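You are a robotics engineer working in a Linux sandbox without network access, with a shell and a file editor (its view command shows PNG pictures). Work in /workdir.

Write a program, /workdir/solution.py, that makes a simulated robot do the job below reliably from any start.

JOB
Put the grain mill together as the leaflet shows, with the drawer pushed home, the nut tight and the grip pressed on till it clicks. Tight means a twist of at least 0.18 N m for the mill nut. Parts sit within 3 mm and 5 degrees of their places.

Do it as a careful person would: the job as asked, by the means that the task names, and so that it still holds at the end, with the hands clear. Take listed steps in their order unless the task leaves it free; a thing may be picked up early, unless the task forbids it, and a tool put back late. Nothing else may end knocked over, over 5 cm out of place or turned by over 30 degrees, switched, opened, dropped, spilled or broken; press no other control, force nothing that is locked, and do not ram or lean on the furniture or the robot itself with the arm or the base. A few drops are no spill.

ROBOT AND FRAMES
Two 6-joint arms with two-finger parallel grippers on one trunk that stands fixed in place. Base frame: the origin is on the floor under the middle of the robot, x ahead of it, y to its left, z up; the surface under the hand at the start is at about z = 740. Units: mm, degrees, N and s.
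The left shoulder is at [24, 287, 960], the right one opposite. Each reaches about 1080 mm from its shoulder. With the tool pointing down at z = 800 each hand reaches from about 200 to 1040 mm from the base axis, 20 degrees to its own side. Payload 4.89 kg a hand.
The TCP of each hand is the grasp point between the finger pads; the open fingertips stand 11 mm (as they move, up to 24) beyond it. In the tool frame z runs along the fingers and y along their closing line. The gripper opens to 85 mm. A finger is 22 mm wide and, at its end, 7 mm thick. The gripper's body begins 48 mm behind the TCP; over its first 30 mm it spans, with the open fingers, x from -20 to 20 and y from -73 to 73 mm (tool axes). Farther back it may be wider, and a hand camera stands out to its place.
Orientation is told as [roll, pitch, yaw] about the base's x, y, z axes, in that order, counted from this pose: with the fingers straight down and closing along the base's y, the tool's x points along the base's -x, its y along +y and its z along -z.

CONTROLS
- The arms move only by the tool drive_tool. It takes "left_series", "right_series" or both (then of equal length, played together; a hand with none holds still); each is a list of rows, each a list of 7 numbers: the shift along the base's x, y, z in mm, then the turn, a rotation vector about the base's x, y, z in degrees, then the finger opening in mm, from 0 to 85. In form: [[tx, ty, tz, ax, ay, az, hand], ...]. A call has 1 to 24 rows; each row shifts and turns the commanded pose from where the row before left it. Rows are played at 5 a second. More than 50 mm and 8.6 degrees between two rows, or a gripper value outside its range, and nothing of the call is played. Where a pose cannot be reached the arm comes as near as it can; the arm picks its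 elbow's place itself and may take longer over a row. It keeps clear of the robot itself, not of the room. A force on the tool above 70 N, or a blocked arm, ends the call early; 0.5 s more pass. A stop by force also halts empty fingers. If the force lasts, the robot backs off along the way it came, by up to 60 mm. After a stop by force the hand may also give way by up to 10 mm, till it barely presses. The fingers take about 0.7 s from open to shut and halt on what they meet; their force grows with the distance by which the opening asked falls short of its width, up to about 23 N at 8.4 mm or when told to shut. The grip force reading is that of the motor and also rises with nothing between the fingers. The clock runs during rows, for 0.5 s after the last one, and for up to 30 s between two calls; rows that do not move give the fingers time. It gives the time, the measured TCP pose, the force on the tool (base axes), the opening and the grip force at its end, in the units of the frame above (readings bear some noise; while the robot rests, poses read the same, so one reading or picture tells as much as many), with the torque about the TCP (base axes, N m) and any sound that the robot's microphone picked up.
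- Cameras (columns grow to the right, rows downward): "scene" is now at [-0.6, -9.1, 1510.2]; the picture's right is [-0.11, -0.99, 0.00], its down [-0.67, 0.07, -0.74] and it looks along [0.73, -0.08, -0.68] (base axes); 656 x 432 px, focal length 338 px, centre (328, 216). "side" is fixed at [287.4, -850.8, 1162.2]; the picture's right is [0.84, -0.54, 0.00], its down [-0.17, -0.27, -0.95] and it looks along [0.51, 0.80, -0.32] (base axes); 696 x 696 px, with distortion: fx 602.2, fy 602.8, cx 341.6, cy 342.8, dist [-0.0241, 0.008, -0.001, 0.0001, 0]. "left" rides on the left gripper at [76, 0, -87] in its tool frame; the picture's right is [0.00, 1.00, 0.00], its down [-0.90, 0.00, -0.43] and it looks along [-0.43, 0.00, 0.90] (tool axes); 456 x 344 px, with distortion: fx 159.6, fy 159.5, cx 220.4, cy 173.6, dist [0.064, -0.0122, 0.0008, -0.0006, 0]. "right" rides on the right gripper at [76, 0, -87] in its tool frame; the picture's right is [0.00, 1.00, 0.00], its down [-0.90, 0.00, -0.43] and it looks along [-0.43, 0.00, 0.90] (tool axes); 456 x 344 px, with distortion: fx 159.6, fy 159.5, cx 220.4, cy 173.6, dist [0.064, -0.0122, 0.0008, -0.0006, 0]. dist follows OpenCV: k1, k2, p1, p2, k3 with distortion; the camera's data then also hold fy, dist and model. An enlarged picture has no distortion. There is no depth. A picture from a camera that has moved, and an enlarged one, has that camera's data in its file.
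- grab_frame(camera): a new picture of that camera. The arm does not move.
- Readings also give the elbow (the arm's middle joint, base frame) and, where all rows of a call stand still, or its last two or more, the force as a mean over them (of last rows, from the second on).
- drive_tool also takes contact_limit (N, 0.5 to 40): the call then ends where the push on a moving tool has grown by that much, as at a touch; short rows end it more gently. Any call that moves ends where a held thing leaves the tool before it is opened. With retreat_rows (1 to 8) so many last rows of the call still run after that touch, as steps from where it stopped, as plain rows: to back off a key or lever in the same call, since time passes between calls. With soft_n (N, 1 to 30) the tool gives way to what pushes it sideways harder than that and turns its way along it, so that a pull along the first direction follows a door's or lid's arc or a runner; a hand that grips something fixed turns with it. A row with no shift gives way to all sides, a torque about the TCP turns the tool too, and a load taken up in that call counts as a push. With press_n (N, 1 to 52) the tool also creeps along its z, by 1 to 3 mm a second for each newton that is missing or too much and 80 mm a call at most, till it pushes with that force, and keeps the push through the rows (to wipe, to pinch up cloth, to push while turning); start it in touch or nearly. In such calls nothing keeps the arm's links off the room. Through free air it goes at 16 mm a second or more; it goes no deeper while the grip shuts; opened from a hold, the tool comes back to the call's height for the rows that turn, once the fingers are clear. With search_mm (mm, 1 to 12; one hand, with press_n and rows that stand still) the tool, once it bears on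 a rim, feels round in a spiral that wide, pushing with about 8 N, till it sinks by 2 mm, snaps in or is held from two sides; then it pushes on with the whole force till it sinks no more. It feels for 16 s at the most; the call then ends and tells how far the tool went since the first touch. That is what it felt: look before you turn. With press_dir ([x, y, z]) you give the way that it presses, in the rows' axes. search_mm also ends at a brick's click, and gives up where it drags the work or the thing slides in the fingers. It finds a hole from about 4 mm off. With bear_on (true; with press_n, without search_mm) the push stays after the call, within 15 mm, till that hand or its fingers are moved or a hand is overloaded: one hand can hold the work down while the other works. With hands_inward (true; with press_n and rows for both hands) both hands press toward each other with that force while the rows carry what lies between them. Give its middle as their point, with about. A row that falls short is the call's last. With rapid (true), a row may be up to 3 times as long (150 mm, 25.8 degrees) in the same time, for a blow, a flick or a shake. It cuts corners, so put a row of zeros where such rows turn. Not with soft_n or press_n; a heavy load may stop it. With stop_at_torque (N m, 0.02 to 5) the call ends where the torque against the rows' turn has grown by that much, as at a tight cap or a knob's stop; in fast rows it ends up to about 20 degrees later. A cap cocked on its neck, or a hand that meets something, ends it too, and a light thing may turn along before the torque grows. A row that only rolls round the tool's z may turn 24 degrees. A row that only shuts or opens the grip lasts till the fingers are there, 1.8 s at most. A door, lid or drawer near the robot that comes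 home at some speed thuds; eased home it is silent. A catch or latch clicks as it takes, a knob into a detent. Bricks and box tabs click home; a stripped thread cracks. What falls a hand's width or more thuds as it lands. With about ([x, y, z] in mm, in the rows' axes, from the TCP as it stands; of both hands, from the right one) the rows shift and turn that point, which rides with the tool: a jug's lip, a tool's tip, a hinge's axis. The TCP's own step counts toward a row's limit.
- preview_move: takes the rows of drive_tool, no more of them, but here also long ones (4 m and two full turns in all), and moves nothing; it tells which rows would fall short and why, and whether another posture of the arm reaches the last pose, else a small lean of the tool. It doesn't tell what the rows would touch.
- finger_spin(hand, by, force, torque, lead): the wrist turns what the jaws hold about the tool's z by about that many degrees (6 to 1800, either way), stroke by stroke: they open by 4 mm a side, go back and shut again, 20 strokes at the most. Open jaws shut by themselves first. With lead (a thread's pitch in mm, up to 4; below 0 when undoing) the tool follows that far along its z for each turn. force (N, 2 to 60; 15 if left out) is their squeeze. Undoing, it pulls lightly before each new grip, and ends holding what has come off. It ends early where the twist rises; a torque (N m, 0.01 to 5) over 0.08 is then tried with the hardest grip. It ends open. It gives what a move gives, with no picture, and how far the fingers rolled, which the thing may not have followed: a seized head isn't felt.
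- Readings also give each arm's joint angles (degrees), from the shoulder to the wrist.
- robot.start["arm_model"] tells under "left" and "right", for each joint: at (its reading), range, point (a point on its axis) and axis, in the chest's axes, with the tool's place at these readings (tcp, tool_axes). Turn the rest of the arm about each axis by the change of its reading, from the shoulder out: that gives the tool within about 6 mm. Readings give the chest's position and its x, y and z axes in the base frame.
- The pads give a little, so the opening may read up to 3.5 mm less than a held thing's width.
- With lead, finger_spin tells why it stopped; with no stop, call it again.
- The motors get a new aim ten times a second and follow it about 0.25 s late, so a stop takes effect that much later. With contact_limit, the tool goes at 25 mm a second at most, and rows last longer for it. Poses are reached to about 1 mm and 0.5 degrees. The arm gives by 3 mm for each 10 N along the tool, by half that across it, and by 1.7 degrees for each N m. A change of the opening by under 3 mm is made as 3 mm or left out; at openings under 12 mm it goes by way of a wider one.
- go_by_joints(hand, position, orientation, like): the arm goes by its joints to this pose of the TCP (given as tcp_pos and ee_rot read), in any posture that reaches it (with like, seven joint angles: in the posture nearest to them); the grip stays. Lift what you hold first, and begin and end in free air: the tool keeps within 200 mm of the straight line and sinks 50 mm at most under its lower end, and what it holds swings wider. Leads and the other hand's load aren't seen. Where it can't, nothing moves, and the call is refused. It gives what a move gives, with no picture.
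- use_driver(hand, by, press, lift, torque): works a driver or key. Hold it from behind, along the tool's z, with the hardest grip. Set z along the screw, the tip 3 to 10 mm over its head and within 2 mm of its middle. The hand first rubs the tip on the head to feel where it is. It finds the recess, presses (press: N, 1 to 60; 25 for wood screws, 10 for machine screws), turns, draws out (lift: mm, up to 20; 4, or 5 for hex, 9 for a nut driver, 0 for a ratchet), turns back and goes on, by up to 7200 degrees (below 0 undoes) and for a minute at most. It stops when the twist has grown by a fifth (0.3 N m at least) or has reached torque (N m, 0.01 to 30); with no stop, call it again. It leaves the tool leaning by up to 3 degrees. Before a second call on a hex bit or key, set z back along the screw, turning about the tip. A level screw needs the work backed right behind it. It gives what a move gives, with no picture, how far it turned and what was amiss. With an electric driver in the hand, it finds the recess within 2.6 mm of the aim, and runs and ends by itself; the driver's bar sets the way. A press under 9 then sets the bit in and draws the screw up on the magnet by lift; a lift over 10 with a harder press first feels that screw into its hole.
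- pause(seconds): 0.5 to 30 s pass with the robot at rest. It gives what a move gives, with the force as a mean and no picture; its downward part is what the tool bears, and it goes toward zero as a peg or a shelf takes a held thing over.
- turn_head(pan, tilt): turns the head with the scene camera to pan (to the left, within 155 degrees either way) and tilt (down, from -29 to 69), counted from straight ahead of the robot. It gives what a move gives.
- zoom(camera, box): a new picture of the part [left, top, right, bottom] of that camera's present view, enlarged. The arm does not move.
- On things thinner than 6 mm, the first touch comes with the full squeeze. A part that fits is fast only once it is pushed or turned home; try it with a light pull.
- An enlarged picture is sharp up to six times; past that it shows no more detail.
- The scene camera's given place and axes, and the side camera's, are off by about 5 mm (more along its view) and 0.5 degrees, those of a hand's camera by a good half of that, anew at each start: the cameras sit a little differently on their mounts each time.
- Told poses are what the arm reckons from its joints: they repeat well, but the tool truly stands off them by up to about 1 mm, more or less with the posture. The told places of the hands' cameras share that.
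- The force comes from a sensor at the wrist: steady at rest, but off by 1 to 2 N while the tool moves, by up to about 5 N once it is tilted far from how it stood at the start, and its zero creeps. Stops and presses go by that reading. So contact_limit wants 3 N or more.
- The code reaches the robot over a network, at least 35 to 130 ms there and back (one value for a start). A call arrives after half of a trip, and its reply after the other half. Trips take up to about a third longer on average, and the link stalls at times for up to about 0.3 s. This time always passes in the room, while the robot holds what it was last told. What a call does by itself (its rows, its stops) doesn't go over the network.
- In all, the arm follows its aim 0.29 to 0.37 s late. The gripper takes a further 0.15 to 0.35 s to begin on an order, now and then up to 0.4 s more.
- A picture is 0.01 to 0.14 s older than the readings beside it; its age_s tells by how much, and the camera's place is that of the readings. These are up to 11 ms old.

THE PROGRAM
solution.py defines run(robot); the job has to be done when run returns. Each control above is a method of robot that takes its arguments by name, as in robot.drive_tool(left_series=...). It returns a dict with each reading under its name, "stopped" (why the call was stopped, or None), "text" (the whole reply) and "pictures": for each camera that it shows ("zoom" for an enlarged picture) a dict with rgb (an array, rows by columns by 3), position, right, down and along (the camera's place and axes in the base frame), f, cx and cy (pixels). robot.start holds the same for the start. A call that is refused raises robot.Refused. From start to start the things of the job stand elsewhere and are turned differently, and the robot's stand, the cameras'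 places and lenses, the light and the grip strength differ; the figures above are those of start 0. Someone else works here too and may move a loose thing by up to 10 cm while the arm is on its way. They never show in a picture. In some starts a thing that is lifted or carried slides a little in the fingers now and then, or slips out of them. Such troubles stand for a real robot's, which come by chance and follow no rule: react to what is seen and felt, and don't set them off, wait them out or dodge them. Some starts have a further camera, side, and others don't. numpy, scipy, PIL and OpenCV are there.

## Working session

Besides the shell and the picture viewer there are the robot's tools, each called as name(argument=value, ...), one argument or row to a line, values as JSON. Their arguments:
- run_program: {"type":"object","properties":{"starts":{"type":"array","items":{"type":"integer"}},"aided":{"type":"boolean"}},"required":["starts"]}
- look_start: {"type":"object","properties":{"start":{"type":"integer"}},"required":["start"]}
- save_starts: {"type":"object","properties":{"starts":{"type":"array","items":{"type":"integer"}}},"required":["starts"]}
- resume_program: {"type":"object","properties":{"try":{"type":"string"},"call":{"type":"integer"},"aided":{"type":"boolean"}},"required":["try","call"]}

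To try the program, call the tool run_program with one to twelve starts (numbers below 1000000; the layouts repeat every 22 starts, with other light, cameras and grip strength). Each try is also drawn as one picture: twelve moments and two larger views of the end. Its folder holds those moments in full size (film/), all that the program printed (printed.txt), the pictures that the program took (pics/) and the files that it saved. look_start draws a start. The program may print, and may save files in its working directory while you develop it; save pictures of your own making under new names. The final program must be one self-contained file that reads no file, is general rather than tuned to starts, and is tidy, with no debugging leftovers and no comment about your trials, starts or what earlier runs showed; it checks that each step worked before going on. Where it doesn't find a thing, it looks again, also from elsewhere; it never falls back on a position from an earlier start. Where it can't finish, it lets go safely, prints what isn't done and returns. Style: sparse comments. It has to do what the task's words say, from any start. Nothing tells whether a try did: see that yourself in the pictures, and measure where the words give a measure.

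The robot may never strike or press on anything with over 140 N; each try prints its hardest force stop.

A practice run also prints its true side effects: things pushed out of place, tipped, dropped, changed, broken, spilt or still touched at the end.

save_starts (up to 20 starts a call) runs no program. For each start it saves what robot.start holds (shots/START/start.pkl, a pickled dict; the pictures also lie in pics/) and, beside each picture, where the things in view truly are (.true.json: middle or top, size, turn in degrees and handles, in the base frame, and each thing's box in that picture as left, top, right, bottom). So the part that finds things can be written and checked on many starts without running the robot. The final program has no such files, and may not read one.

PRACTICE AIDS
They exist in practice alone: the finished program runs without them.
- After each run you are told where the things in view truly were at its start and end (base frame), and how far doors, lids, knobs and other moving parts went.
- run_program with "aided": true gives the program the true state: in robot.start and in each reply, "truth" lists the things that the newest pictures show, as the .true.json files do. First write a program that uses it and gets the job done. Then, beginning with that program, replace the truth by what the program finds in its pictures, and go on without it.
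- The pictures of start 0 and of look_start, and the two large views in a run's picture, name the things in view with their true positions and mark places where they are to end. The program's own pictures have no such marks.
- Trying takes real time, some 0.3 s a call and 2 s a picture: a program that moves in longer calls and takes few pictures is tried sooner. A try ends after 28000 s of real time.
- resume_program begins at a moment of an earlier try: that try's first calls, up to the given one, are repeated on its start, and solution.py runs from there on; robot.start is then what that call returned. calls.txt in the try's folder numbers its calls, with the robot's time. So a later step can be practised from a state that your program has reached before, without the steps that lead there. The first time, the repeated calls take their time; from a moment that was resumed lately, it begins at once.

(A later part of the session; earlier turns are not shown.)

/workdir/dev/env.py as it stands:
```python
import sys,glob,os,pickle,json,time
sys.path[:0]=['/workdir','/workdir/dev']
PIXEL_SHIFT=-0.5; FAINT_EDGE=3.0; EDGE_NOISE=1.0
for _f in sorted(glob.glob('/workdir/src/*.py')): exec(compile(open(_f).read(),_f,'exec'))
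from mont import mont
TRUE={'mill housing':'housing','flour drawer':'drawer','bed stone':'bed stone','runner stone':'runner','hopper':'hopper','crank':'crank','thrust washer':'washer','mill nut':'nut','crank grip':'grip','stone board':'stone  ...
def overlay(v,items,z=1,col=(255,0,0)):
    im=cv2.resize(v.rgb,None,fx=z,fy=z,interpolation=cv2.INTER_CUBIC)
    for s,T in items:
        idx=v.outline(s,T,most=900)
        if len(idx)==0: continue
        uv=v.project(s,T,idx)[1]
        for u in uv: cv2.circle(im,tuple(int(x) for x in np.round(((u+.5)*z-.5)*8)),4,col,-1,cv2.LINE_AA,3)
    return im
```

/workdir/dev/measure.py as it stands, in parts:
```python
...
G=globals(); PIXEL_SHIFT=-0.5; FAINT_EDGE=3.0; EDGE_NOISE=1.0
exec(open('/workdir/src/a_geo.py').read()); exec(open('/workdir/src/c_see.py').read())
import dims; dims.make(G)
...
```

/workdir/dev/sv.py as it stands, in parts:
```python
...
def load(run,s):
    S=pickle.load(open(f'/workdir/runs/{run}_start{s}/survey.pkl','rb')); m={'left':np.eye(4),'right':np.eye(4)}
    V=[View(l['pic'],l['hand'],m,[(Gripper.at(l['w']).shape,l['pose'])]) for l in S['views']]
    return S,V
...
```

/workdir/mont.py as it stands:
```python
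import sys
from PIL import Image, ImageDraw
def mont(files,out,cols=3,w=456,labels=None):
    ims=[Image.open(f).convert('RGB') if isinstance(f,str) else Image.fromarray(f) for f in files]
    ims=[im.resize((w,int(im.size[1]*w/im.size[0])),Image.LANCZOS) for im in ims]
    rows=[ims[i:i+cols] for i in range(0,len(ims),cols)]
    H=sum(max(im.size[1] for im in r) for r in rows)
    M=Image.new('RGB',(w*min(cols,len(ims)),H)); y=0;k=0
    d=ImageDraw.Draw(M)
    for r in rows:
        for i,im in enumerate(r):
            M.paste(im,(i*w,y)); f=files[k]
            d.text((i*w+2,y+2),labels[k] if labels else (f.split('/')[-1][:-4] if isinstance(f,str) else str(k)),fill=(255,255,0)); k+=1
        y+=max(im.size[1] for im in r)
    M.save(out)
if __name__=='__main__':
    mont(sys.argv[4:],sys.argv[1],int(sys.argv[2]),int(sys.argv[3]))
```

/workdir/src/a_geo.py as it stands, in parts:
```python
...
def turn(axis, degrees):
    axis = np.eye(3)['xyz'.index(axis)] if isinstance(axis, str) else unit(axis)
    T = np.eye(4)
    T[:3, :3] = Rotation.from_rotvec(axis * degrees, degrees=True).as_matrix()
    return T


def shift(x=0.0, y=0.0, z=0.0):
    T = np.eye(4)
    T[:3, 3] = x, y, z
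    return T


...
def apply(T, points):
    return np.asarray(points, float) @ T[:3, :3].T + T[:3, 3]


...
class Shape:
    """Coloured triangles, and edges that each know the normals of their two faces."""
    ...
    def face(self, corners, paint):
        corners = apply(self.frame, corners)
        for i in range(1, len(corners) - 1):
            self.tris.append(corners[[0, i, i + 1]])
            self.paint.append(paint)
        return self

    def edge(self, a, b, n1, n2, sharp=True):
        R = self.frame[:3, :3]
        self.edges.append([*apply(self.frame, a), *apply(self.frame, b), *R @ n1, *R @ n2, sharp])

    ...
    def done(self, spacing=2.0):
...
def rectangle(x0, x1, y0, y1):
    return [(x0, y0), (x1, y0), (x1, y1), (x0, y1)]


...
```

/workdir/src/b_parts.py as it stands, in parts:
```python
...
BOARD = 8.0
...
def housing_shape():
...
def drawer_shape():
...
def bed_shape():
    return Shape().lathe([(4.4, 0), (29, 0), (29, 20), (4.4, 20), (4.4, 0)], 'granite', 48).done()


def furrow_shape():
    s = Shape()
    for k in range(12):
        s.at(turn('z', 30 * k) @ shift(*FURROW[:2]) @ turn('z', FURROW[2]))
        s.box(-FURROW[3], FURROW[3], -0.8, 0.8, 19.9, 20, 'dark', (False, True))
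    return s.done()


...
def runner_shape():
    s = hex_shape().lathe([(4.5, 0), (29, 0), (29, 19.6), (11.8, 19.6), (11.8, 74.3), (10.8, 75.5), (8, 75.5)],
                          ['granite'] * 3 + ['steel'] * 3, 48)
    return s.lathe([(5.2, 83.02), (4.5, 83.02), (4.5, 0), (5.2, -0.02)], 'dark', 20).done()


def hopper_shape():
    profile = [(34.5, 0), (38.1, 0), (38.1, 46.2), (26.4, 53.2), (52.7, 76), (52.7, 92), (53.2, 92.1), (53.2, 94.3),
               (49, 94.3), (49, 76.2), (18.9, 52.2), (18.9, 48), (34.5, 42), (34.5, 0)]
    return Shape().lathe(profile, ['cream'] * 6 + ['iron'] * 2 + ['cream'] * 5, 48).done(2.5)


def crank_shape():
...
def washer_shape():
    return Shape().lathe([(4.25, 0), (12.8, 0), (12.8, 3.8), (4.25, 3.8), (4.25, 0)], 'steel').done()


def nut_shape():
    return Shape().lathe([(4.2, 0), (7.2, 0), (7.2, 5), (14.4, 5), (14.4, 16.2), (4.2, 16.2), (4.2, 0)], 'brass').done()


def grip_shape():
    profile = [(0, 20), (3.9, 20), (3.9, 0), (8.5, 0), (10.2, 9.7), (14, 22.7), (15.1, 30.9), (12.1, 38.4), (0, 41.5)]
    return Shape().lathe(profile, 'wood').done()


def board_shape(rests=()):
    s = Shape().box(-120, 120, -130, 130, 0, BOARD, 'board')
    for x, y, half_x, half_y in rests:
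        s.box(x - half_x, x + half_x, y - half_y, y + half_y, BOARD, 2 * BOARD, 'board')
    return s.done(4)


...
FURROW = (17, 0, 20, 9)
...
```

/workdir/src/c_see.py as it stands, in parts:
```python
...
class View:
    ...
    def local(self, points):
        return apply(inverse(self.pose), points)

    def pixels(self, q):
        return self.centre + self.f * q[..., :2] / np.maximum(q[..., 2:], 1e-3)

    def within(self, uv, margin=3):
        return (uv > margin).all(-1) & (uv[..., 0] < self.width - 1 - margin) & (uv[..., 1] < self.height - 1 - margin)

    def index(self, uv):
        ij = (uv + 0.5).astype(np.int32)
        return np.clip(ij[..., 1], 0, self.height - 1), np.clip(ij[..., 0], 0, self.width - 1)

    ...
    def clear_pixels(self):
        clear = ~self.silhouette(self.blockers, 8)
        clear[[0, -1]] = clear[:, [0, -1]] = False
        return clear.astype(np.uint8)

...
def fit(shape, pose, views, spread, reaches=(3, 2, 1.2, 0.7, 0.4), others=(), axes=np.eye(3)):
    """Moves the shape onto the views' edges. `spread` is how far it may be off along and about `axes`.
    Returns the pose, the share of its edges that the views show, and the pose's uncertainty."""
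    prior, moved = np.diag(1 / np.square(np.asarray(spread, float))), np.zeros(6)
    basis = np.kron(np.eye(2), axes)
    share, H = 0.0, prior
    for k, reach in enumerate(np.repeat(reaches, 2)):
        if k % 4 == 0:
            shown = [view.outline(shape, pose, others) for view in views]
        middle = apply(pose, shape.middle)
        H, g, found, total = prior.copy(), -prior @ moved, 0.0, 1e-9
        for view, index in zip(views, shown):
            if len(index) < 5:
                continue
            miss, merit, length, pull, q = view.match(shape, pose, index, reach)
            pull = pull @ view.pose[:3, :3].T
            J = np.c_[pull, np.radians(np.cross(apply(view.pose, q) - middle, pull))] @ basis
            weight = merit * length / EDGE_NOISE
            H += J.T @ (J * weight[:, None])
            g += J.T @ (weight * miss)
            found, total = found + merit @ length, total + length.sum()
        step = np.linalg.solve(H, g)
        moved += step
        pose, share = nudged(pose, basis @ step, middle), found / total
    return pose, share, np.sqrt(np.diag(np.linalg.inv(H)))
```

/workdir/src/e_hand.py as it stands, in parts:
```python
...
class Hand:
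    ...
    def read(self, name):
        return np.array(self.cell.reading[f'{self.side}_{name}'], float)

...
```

```bash
cd /workdir; cat src/d_arm.py src/e_hand.py; cat dev/sv.py dev/t_col.py dev/t_misc.py
```

```text
# ---------------------------------------------------------------- the robot's body

DOWN = turn('y', 180)
CAMERA = shift(76, 0, -87) @ turn('y', -25.5) @ turn('z', 90)
JOINT_LOW = np.array([-100, -60, 14, -50, 14, -173.0])
JOINT_HIGH = np.array([100, 100, 155, 260, 166, 173.0])


def fingertip(opening):
    return 11 + 0.93 * (np.sqrt(57 ** 2 - (opening / 2 - 5) ** 2) - 42.9)


def gripper_shape(opening):
    tip, gap = fingertip(opening), opening / 2
    knuckle = np.array([np.interp(opening, [0, 40, 85], v) for v in ([53, 59, 64], [-60, -73, -84])])
    s = Shape()

    def link(a, b, half, width):
        across = half * unit([a[1] - b[1], b[0] - a[0]])
        reach = half * unit(np.subtract(b, a))
        s.prism([a - reach - across, b + reach - across, b + reach + across, a - reach + across], -width, width, 'dark')

    side_on = np.array([[0, 0, 1, 0], [1, 0, 0, 0], [0, 1, 0, 0], [0, 0, 0, 1.0]])
    for half_turn in (0, 180):
        s.at(turn('z', half_turn))
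        s.prism([(-11, gap), (11, gap), (11, gap + 7), (-11, gap + 7)], tip - 38, tip - 2, 'dark')
        s.box(-9, 9, gap, gap + 7, tip - 2, tip, 'dark').box(-7.5, 7.5, gap + 7, gap + 13, tip - 38, tip - 6, 'dark')
        s.at(turn('z', half_turn) @ side_on)
        link((gap + 8, tip - 41), (gap + 24, tip - 46), 7, 14)
        link((gap + 24, tip - 46), knuckle, 7, 14)
        link((gap + 8, tip - 41), (13, -75), 6, 19.5)
    s.at(side_on).prism([(-41, -100), (41, -100), (41, -78), (15, -47), (-15, -47), (-41, -78)], -18, 18, 'dark')
    s.at(np.eye(4)).lathe([(0, -200), (39, -200), (39, -97), (0, -97)], 'dark', 16)
    s.box(-55, -32, -20, 20, -119, -80, 'dark')
    return s.at(CAMERA).box(-14, 14, -14, 14, -26, -0.5, 'dark').box(-6, 6, 14, 60, -26, -10, 'dark').done(6)


class Gripper:
    """The hand's outline at an opening, as a shape and as points on it."""
    made = {}

    def __init__(self, opening):
        self.shape = gripper_shape(opening)
        points = np.vstack([self.shape.dots, self.shape.skin])
        cell = np.where(points[:, 2:] > -25, 5.0, 11.0)
        keys = np.c_[np.floor(points / cell), cell]
        self.points = points[np.unique(keys, axis=0, return_index=True)[1]]
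        self.is_finger = self.points[:, 2] > fingertip(opening) - 34

    @classmethod
    def at(cls, opening):
        opening = int(np.clip(round(opening), 0, 85))
        if opening not in cls.made:
            cls.made[opening] = cls(opening)
        return cls.made[opening]


class Arm:
    """Kinematics of one arm, elbow up. Poses and joint sets may come in stacks."""

    def __init__(self, start, side):
        model = start['arm_model'][side]
        points, across = np.array(model['point']), np.array(model['axis'][1])
        flat = points - np.outer(points @ across, across)
        self.sign = -1.0 if side == 'left' else 1.0
        self.shoulder = points[0] + start['chest position']
        self.upper, self.fore = np.linalg.norm(flat[3] - flat[1]), np.linalg.norm(flat[4] - flat[3])
        self.wrist = abs((points[6] - points[4]) @ np.array(model['axis'][5]))
        self.offset = (points[6] - points[0]) @ across
        self.tool = abs((np.array(model['tcp']) - points[5]) @ np.array(model['axis'][6]))

    @staticmethod
    def plane(bearing):
        c, s, zero = np.cos(bearing), np.sin(bearing), np.zeros_like(bearing)
        return np.stack([c, s, zero], -1), np.stack([-s, c, zero], -1)

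    def joints(self, T):
        """Joint angles for the poses; NaN where out of reach."""
        x, z = T[..., :3, 0], T[..., :3, 2]
        w = T[..., :3, 3] - self.tool * z - self.shoulder
        with np.errstate(invalid='ignore'):
            bearing = np.arctan2(w[..., 1], w[..., 0]) - np.arcsin(self.offset / np.hypot(w[..., 0], w[..., 1]))
            u, v = self.plane(bearing)
            a = unit(np.cross(z, v))
            r, h = ((w - self.wrist * a) * u).sum(-1), (w - self.wrist * a)[..., 2]
            elbow = np.arccos((r ** 2 + h ** 2 - self.upper ** 2 - self.fore ** 2) / (2 * self.upper * self.fore))
        lift = np.arctan2(r, h) - np.arctan2(self.fore * np.sin(elbow), self.upper + self.fore * np.cos(elbow))
        pitch = lift + elbow + np.arctan2(a[..., 2], (a * u).sum(-1))
        swing = np.arccos(np.clip(self.sign * (z * v).sum(-1), -1, 1))
        roll = np.arctan2(-(np.cross(a, x) * z).sum(-1), -(a * x).sum(-1))
        return np.degrees(np.stack([self.sign * bearing, lift, elbow, pitch, swing, self.sign * roll], -1))

    def links(self, q):
        bearing, lift, elbow, pitch, swing, roll = np.moveaxis(np.radians(q), -1, 0)[..., None]
        u, v = self.plane(self.sign * bearing[..., 0])
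        knee = self.shoulder + self.upper * (np.sin(lift) * u + np.cos(lift) * UP)
        end = knee + self.fore * (np.sin(lift + elbow) * u + np.cos(lift + elbow) * UP)
        a = np.cos(pitch - lift - elbow) * u + np.sin(pitch - lift - elbow) * UP
        z = np.sin(swing) * np.cross(v, a) + self.sign * np.cos(swing) * v
        x = -np.cos(roll) * a - np.sin(self.sign * roll) * np.cross(z, a)
        return knee, end, v, a, x, z

    def pose(self, q):
        _, end, v, a, x, z = self.links(q)
        T = np.zeros(np.shape(q)[:-1] + (4, 4))
        T[..., :3, :] = np.stack([x, np.cross(z, x), z, end + self.offset * v + self.wrist * a + self.tool * z], -1)
        T[..., 3, 3] = 1
        return T

    def balls(self, q):
        """Centres of balls of radius BALL that cover the forearm and the wrist."""
        knee, end, v, a, _, z = self.links(q)
        first = end + self.offset * v
        second = first + self.wrist * a
        rods = ((knee, end, 8), (end - 25 * self.sign * v, first, 5), (first - 25 * a, second, 4),
                (second - 25 * z, second + 40 * z, 3))
        return np.stack([p + (e - p) * t for p, e, n in rods for t in np.linspace(0, 1, n)], -2)

    @staticmethod
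    def slack(q):
        return np.nan_to_num(np.minimum(q - JOINT_LOW, JOINT_HIGH - q).min(-1), nan=-1.0)


BALL = 52.0


class Relief:
    """Height map of the table's things, widened by a few margins, for clearance tests."""
    CELL, ORIGIN, SIZE = 1.5, np.array([150.0, -900.0]), (800, 1200)
    MARGINS = (2.0, 5.0, 10.0, 20.0)

    def __init__(self, things):
        height = np.full(self.SIZE, TABLE, np.float32)
        tris = np.vstack([np.empty((0, 3, 3))] + [apply(T, s.tris[s.normals @ T[2, :3] > 1e-3]) for s, T in things])
        cells = np.round((tris[..., 1::-1] - self.ORIGIN[::-1]) / self.CELL * 16).astype(np.int32)
        tops = tris[..., 2].max(1)
        for i in np.argsort(tops):
            cv2.fillConvexPoly(height, cells[i], float(tops[i]), cv2.LINE_8, 4)
        self.height = height
        self.wide = [self.widened(height, m / self.CELL) for m in self.MARGINS]
        coarse = cv2.dilate(height, np.ones((5, 5), np.uint8))[::4, ::4]
        self.domes = np.max([self.widened(coarse, r / (4 * self.CELL)) + np.sqrt(BALL ** 2 - max(r - 12, 0) ** 2)
                             for r in (24, 36, 48, 60)], 0)

    @staticmethod
    def widened(height, cells):
        size = 2 * max(1, round(cells)) + 1
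        return cv2.dilate(height, cv2.getStructuringElement(cv2.MORPH_ELLIPSE, (size, size)))

    def cells(self, points, step=1):
        ij = np.nan_to_num((points[..., :2] - self.ORIGIN) / (self.CELL * step) + 0.5).astype(int)
        return np.clip(ij[..., 0], 0, self.SIZE[0] // step - 1), np.clip(ij[..., 1], 0, self.SIZE[1] // step - 1)

    def under(self, points):
        return self.height[self.cells(points)]

    def room(self, points, lift=1.0):
        """The widest margin that each stack of points keeps; `lift` scales the margin asked for below them."""
        ij, room = self.cells(points), np.zeros(points.shape[:-2])
        if not points.shape[-2]:
            return room + self.MARGINS[-1]
        for margin, height in zip(self.MARGINS, self.wide):
            room = np.where((points[..., 2] - height[ij]).min(-1) >= lift * margin, margin, room)
        return room

    def ball_room(self, centres):
        return (centres[..., 2] - self.domes[self.cells(centres, 4)]).min(-1)


def placed(T, points):
    return points @ np.swapaxes(T[..., :3, :3], -1, -2) + T[..., None, :3, 3]
# ---------------------------------------------------------------- moving and looking

class Setback(Exception):
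    """A step did not go as meant; it may be tried again."""


class Hand:
    def __init__(self, cell, side):
        self.cell, self.side = cell, side
        self.arm = Arm(cell.robot.start, side)
        self.opening = min(85.0, float(self.read('grip_width')))

    def read(self, name):
        return np.array(self.cell.reading[f'{self.side}_{name}'], float)

    @property
    def pose(self):
        T = shift(*self.read('tcp_pos'))
        T[:3, :3] = Rotation.from_euler('xyz', self.read('ee_rot'), degrees=True).as_matrix()
        return T @ DOWN

    @property
    def width(self):
        return float(self.read('grip_width'))

    @property
    def joints(self):
        return self.read('joint angles')[[0, 1, 3, 4, 5, 6]]

    def rows(self, steps, **options):
        """Plays steps of six numbers; returns why they were cut short, or None."""
        series = [[*map(float, step), float(self.opening)] for step in steps]
        for i in range(0, len(series), 24):
            reply = self.cell.call('drive_tool', **{f'{self.side}_series': series[i:i + 24]}, **options)
            if reply['stopped']:
                return reply['stopped']
        return None

    def follow(self, poses, pace=45.0, **options):
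        """Goes through the poses in straight pieces of at most `pace` mm a row."""
        steps, here = [], self.pose
        for T in poses:
            step = np.r_[T[:3, 3] - here[:3, 3], twist_between(here, T)]
            count = int(max(np.linalg.norm(step[:3]) / pace, np.linalg.norm(step[3:]) / min(8.3, pace / 3.5))) + 1
            steps, here = steps + [step / count] * count, T
        return self.rows(steps, **options)

    def slide(self, offset, pace=10.0, **options):
        count = int(np.linalg.norm(offset) / pace) + 1
        return self.rows([np.r_[offset, 0, 0, 0] / count] * count, **options)

    def set_fingers(self, opening):
        self.opening = float(np.clip(opening, 0, 85))
        self.rows([np.zeros(6)])

    def sweep(self, start, end, pace=45.0):
        """Poses and joints along the straight way in joint space, one row apart."""
        q = np.linspace(start, end, 25)
        T = self.arm.pose(q)
        moved = np.linalg.norm(np.diff(T[:, :3, 3], axis=0), axis=1)
        turned = np.array([np.linalg.norm(twist_between(a, b)) for a, b in zip(T, T[1:])])
        effort = np.r_[0, np.cumsum(np.maximum(moved / pace, turned / min(8.3, pace / 3.5)) + 1e-6)] * 1.04
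        share = np.interp(np.linspace(0, effort[-1], int(effort[-1]) + 2), effort, np.linspace(0, 1, 25))
        return start + share[1:, None] * (end - start)

    def view(self, box):
        reply = self.cell.robot.zoom(camera=self.side, box=[float(b) for b in box])
        return View(reply['pictures']['zoom'], self.side, self.cell.mounts, [(Gripper.at(self.width).shape, self.pose)])

    def view_of(self, points, border=12.0):
        """An enlarged picture of the points, or None if they are out of sight."""
        lens = self.cell.robot.start['pictures'][self.side]
        height, width = lens['rgb'].shape[:2]
        q = apply(inverse(self.pose @ CAMERA), points)
        q = q[q[:, 2] > 25]
        if not len(q):
            return None
        xy = q[:, :2] / q[:, 2:]
        r2 = np.minimum((xy ** 2).sum(1, keepdims=True), 3.0)
        k1, k2 = lens.get('dist', (0, 0))[:2]
        uv = [lens['cx'], lens['cy']] + lens['f'] * xy * (1 + k1 * r2 + k2 * r2 ** 2)
        size = np.array([width, height], float)
        low, high = np.clip(uv.min(0), 0, size), np.clip(uv.max(0), 0, size)
        if (high - low).min() <= 0:
            return None
        half = size * np.clip((((high - low) / 2 + border * lens['f'] / np.median(q[:, 2])) / size).max(), 1 / 13, 0.5)
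        middle = np.clip((low + high) / 2, half, size - half)
        return self.view([*np.maximum(middle - half, 0), *np.minimum(middle + half, size)])

    def tiles(self):
        height, width = self.cell.robot.start['pictures'][self.side]['rgb'].shape[:2]
        return [self.view([x * width, y * height, (x + 0.35) * width, (y + 0.35) * height])
                for y in (0.02, 0.32) for x in (0.16, 0.46)]
exec(open('/workdir/dev/env.py').read())
def load(run,s):
    S=pickle.load(open(f'/workdir/runs/{run}_start{s}/survey.pkl','rb')); m={'left':np.eye(4),'right':np.eye(4)}
    V=[View(l['pic'],l['hand'],m,[(Gripper.at(l['w']).shape,l['pose'])]) for l in S['views']]
    return S,V
def true_pose(t):
    n=TRUE[t['name']]; s=SHAPES[n]
    return shift(*t['centre'])@turn('z',t['yaw'])@shift(*-s.middle)
exec(open('/workdir/dev/sv.py').read())
import collections
stats=collections.defaultdict(list); ims=[]
for s in range(11):
    S,V=load('006',s); O=[Overview(V[i:i+4]) for i in range(0,16,4)]
    things={TRUE[k]:(SHAPES[TRUE[k]],true_pose(t)) for k,t in S['truth'].items() if k in TRUE and TRUE[k] not in('leaflet','grip')}
    for o in O:
        lg=np.log(cv2.GaussianBlur(o.rgb.astype(np.float32),(0,0),1.0)+4)
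        lum=lg.mean(2); ok=o.valid&(lum>np.percentile(lum[o.valid],45))
        ref=np.median(lg[ok],0); d=lg-ref
        sd=np.sqrt(np.maximum(cv2.GaussianBlur(lum**2,(0,0),3)-cv2.GaussianBlur(lum,(0,0),3)**2,0))
        F=np.dstack([d[...,0]-d[...,2],d[...,1]-(d[...,0]+d[...,2])/2,d.mean(2),sd])
        for n,(sh,T) in things.items():
            q=o.local(apply(T,sh.skin)); nr=sh.normals[sh.skin_face]@T[:3,:3].T
            k=(nr[:,2]>.5)&o.within(o.pixels(q)); idx=np.flatnonzero(k)
            if len(idx)<20: continue
            idx=idx[~o.hidden(q[idx],list(things.values()))]
            for p in set(sh.paint[sh.skin_face[idx]]):
                j=idx[sh.paint[sh.skin_face[idx]]==p]
                if len(j)>15: stats[(str(p),n)].append(np.median(F[o.index(o.pixels(q[j]))],0))
    if s in(1,10): ims+= [np.rot90(o.rgb).copy() for o in O]
for k in sorted(stats):
    a=np.array(stats[k]); print(k,len(a),' | '.join('%.2f %.2f %.2f'%tuple(np.percentile(a[:,i],[2,50,98])) for i in range(4)))
mont(ims[:1]+ims[3:4]+ims[5:8:2],'/workdir/pics/m.png',2,680)
exec(open('/workdir/dev/env.py').read())
L=pickle.load(open('/workdir/runs/004_start0/log.pkl','rb')); stt,m=pickle.load(open('/workdir/dev/meas2.pkl','rb'))
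def ortho(v,T,half,res,z):
    g=np.mgrid[half[1]:-half[1]:-res,-half[0]:half[0]:res]; P=np.stack([g[1],g[0],0*g[0]+z],-1)
    return cv2.remap(v.rgb,v.pixels(v.local(apply(T,P))).astype(np.float32),None,cv2.INTER_LINEAR)
a=ortho(View(L[26]['pic'],'left',m),stt['bed stone'][0],(30,30),.1,20)
for k in range(0,600,50): a[k,::4]=a[::4,k]=(255,0,0)
B=shift(805,-310,740)@turn('z',-90)
b=ortho(View(L[18]['pic'],'right',m),B@shift(-30,85),(90,45),.25,16)
for k in range(0,720,40): b[::4,k]=(255,0,0)
for k in range(20,360,40): b[k,::4]=(255,0,0)
c=ortho(View(L[13]['pic'],'right',m),B@shift(70,0),(30,22),.1,16)
for k in range(0,600,50): c[::4,k]=(255,0,0)
for k in range(20,440,50): c[k,::4]=(255,0,0)
pic=json.load(open('/workdir/runs/002_start0/pics/009_zoom.json')); pic['rgb']=cv2.imread('/workdir/runs/002_start0/pics/009_zoom.png')[...,::-1].copy()
v=View(pic,'side',m); Lf=shift(1071,-84,740)@turn('z',-95)
for name,uv,x in (('top right',(669,125),210),('top left',(175,35),-210),('bottom right',(393,656),210),('base back',(660,592),210)):
    T=inverse(Lf)@v.pose; d=T[:3,:3]@np.r_[(np.array(uv)-v.centre)/v.f,1]; print(name,(T[:3,3]+d*(x-T[0,3])/d[0]).round(1))
mont([a,b,c],'/workdir/pics/m1.png',2,600)
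```

```bash
cd /workdir; rm -f pics/m.png pics/m1.png; time python3 dev/t_col.py; python3 dev/t_misc.py; ls pics/m.png pics/m1.png
```

```text
('board', 'crank board') 37 -0.28 -0.20 -0.08 | -0.01 0.01 0.03 | -0.85 -0.67 -0.36 | 0.01 0.03 0.19
('board', 'stone board') 35 -0.28 -0.22 -0.12 | -0.01 0.01 0.04 | -0.92 -0.65 -0.44 | 0.01 0.02 0.10
('brass', 'nut') 18 0.73 1.06 1.25 | 0.28 0.33 0.39 | -0.92 -0.65 -0.19 | 0.17 0.23 0.30
('cream', 'hopper') 17 0.08 0.13 0.16 | 0.03 0.04 0.06 | -0.55 -0.01 0.08 | 0.03 0.04 0.12
('granite', 'bed stone') 25 -0.02 0.06 0.08 | -0.03 -0.01 0.00 | -0.50 -0.28 -0.11 | 0.14 0.17 0.20
('granite', 'runner') 21 -0.05 0.02 0.05 | -0.03 -0.01 -0.00 | -0.64 -0.47 -0.36 | 0.15 0.18 0.20
('iron', 'crank') 21 -0.17 -0.11 -0.03 | 0.03 0.06 0.08 | -1.23 -0.94 -0.75 | 0.04 0.08 0.25
('iron', 'hopper') 15 -0.12 -0.07 0.08 | 0.02 0.04 0.07 | -0.92 -0.69 -0.21 | 0.15 0.27 0.34
('iron', 'housing') 44 -0.15 -0.08 0.03 | 0.02 0.04 0.07 | -1.32 -1.00 -0.79 | 0.06 0.09 0.14
('steel', 'housing') 20 -0.14 -0.05 0.04 | -0.04 -0.01 0.00 | -0.47 -0.26 0.06 | 0.08 0.11 0.15
('steel', 'runner') 18 -0.16 -0.08 -0.03 | -0.04 -0.02 -0.00 | -0.65 -0.38 0.17 | 0.15 0.23 0.33
('steel', 'washer') 23 -0.14 -0.06 0.03 | -0.02 -0.01 0.01 | -0.73 -0.10 0.38 | 0.14 0.22 0.43
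('wood', 'drawer') 27 0.36 0.44 0.58 | 0.01 0.03 0.06 | -0.70 -0.47 -0.22 | 0.08 0.11 0.22
('wood', 'housing') 33 0.32 0.43 0.55 | 0.01 0.05 0.07 | -0.27 -0.05 0.12 | 0.03 0.04 0.14
top right [210.   52.4 264.9]
top left [-210.    56.8  263.1]
bottom right [210.  -98.9   6.1]
base back [210.   96.5   0. ]
pics/m.png
pics/m1.png
real	0m5.076s
user	0m7.579s
sys	0m0.256s
```

View /workdir/pics/m.png

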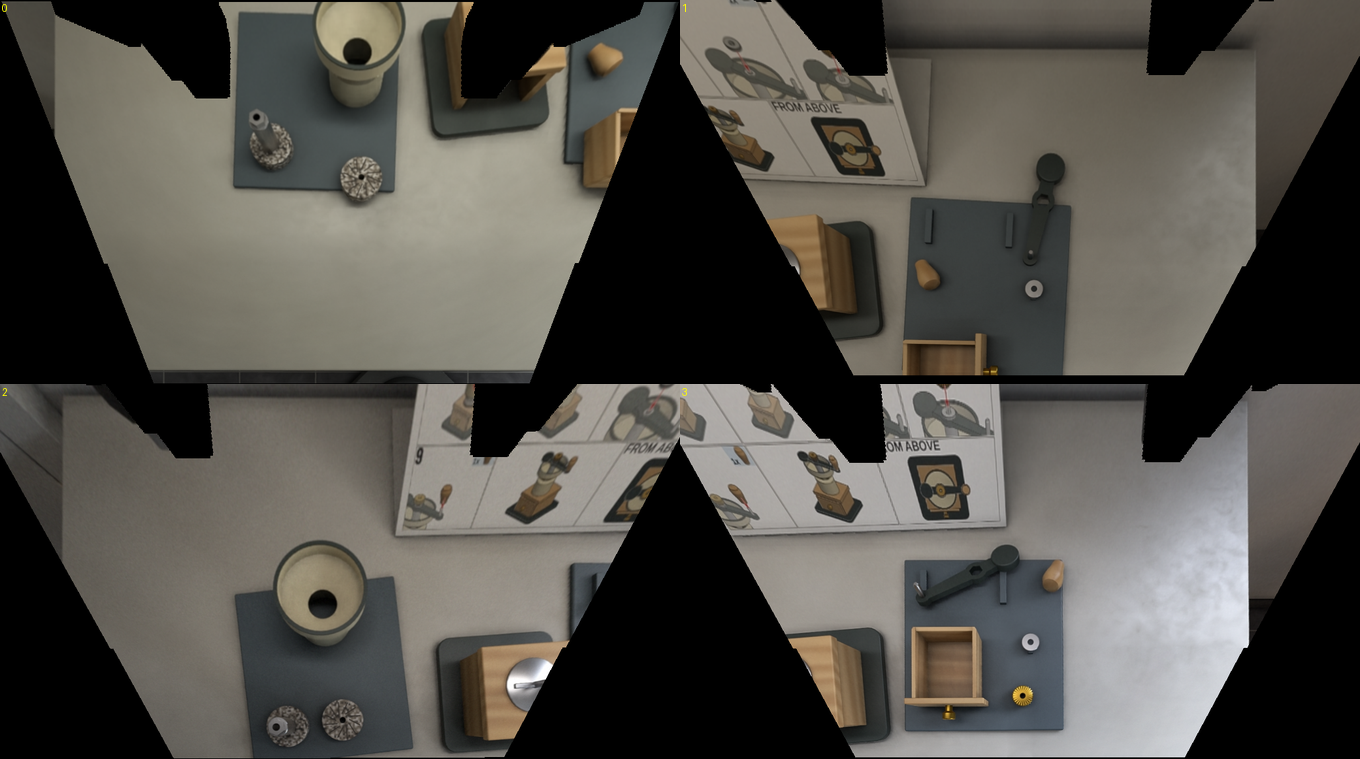

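View /workdir/pics/m1.png

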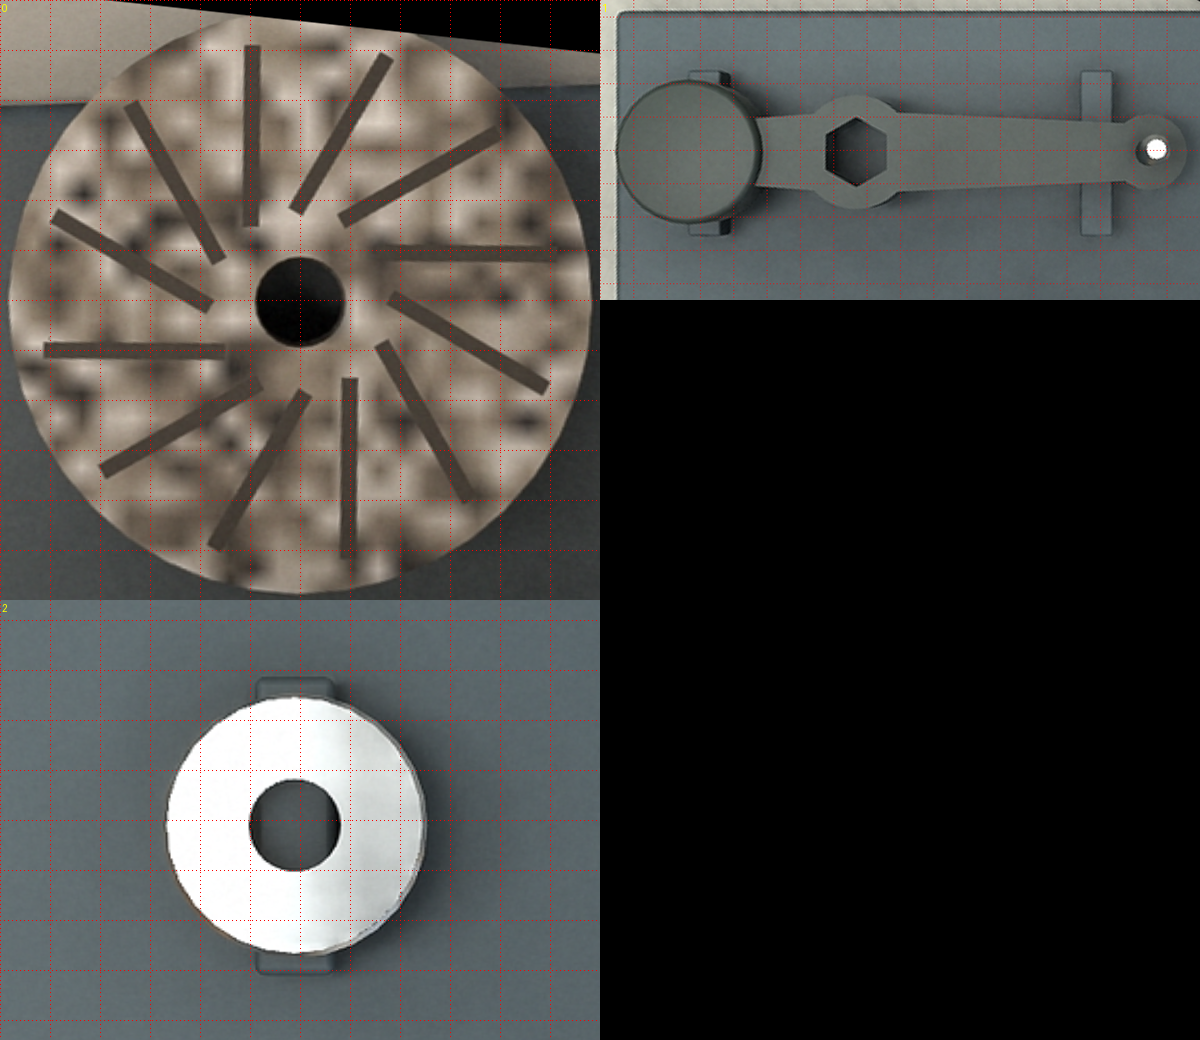

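```bash
cd /workdir; python3 - <<'E'
import re
p='src/b_parts.py'; s=open(p).read()
s=s.replace("""        s.at(turn('z', 30 * k) @ shift(*FURROW[:2]) @ turn('z', FURROW[2]))
        s.box(-FURROW[3], FURROW[3], -0.8, 0.8, 19.9, 20, 'dark', (False, True))
""","""        s.at(turn('z', 30 * k)).box(7.5, 25.6, 4.1, 5.6, 19.9, 20, 'dark', (False, True))
""")
i=s.index("def board_shape")
s=s[:i]+'''def rests_shape():
    s = Shape()
    for x, y, half_x, half_y in ((29, 84.5, 4.5, 24.5), (-88, 84.5, 4.5, 24.5), (69.5, 0, 4, 15)):
        s.box(x - half_x, x + half_x, y - half_y, y + half_y, BOARD, 2 * BOARD, 'board')
    return s.done()


def leaflet_shape():
    s = Shape().box(-210, 210, -96, 96.5, 0, 5, 'paper', (False, False)).at(shift(0, -99, 6) @ turn('x', -30.6))
    for z in range(0, 300, 10):
        s.face([(x, 0, h) for x, h in rectangle(-210, 210, z, z + 10)], 'paper')
    corners = [(x, 0, z) for x, z in rectangle(-210, 210, 0, 300)]
    front = np.array([0.0, -1.0, 0.0])
    for a, b in zip(corners, corners[1:] + corners[:1]):
        s.edge(a, b, front, front)
    return s.done(6)


SHAPES = {'housing': housing_shape(), 'drawer': drawer_shape(), 'bed stone': bed_shape(), 'runner': runner_shape(),
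          'hopper': hopper_shape(), 'crank': crank_shape(), 'washer': washer_shape(), 'nut': nut_shape(),
          'grip': grip_shape(), 'rests': rests_shape(), 'leaflet': leaflet_shape(),
          'board': Shape().box(-120, 120, -130, 130, 0, BOARD, 'board').done(4)}
FURROWS = furrow_shape()
'''
open(p,'w').write(s)
p='src/c_see.py'; s=open(p).read()
s=s.replace("pictures\n\nclass View","pictures\n\nPIXEL_SHIFT = -0.5\nFAINT_EDGE = 3.0\n\n\nclass View").replace(" / EDGE_NOISE","")
open(p,'w').write(s)
p='dev/env.py'; s=open(p).read()
s=s.replace("PIXEL_SHIFT=-0.5; FAINT_EDGE=3.0; EDGE_NOISE=1.0\n","").replace("'stone board':'stone board','crank board':'crank board'","'stone board':'board','crank board':'board'")
open(p,'w').write(s)
E
cat > dev/t_leaf.py <<'E'
exec(open('/workdir/dev/sv.py').read())
ims=[]
for s in (0,5):
    S,V=load('006',s); t=S['truth']['mill leaflet']; print(t)
    T=shift(t['centre'][0],t['centre'][1],740)@turn('z',t['yaw'])@shift(0,-99,6)@turn('x',-30.6)
    g=np.mgrid[320:-20:-1,-230:230:1]; P=np.stack([g[1],0*g[0],g[0]],-1)
    acc=np.zeros(g.shape[1:]+(3,),np.uint8)
    for v in V:
        uv=v.pixels(v.local(apply(T,P))); ok=v.within(uv)&(v.clear_pixels()[v.index(uv)]>0)
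        acc[ok]=cv2.remap(v.rgb,uv.astype(np.float32),None,cv2.INTER_LINEAR)[ok]
    acc[20::50,::6]=(255,0,0); acc[::6,30::50]=(255,0,0)
    ims.append(acc)
mont(ims,'/workdir/pics/m.png',2,600)
E
python3 dev/t_leaf.py
```

```text
{'name': 'mill leaflet', 'centre': [1071.0, -84.0, 873.0], 'size': [420.0, 193.0, 265.0], 'yaw': -95.0, 'tilt': 0, 'foot_top_z': [740.0, 1005.0]}Traceback (most recent call last):
  File "/workdir/dev/t_leaf.py", line 4, in <module>
    S,V=load('006',s); t=S['truth']['mill leaflet']; print(t)
                         ~~~~~~~~~~^^^^^^^^^^^^^^^^
KeyError: 'mill leaflet'
```

View /workdir/pics/m.png

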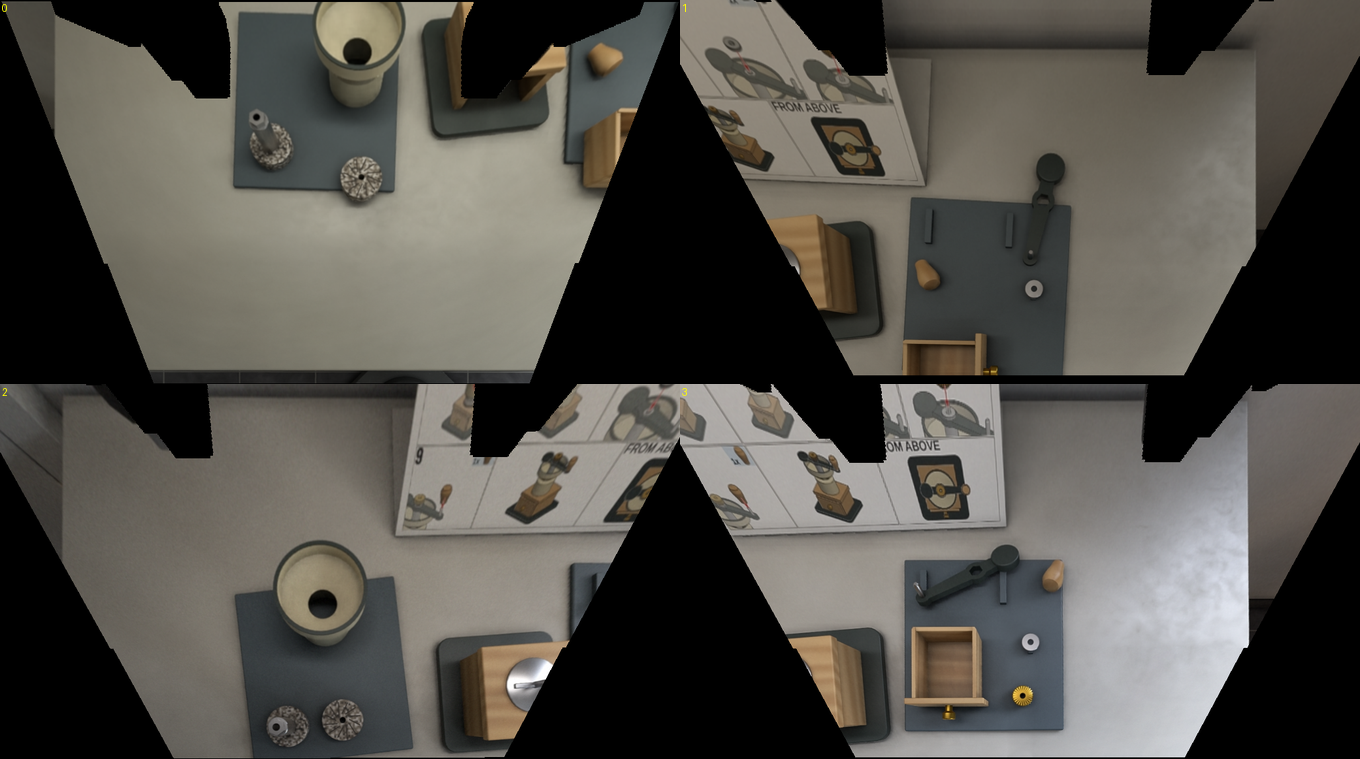

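```bash
cd /workdir; python3 - <<'E'
import pickle
for s in range(11):
    S=pickle.load(open(f'/workdir/runs/006_start{s}/survey.pkl','rb')); print(s,S['truth'].get('mill leaflet',{}).get('centre'),S['truth'].get('mill leaflet',{}).get('yaw'),len(S['truth']))
E
sed -i 's/for s in (0,5)/for s in (0,10)/' dev/t_leaf.py; rm pics/m.png; python3 dev/t_leaf.py
```

```text
0 [1071.0, -84.0, 873.0] -95.0 13
1 [1077.0, 86.0, 873.0] -92.0 12
2 [1114.0, 98.0, 873.0] -87.0 12
3 [1171.0, -194.0, 873.0] -93.0 12
4 [1127.0, -53.0, 873.0] -90.0 12
5 None None 11
6 None None 11
7 [1061.0, 166.0, 873.0] -88.0 12
8 [1119.0, -19.0, 873.0] -91.0 12
9 [1022.0, 11.0, 873.0] -90.0 13
10 [1126.0, -32.0, 873.0] -88.0 12
{'name': 'mill leaflet', 'centre': [1071.0, -84.0, 873.0], 'size': [420.0, 193.0, 265.0], 'yaw': -95.0, 'tilt': 0, 'foot_top_z': [740.0, 1005.0]}
{'name': 'mill leaflet', 'centre': [1126.0, -32.0, 873.0], 'size': [420.0, 193.0, 265.0], 'yaw': -88.0, 'tilt': 0, 'foot_top_z': [740.0, 1005.0]}
```

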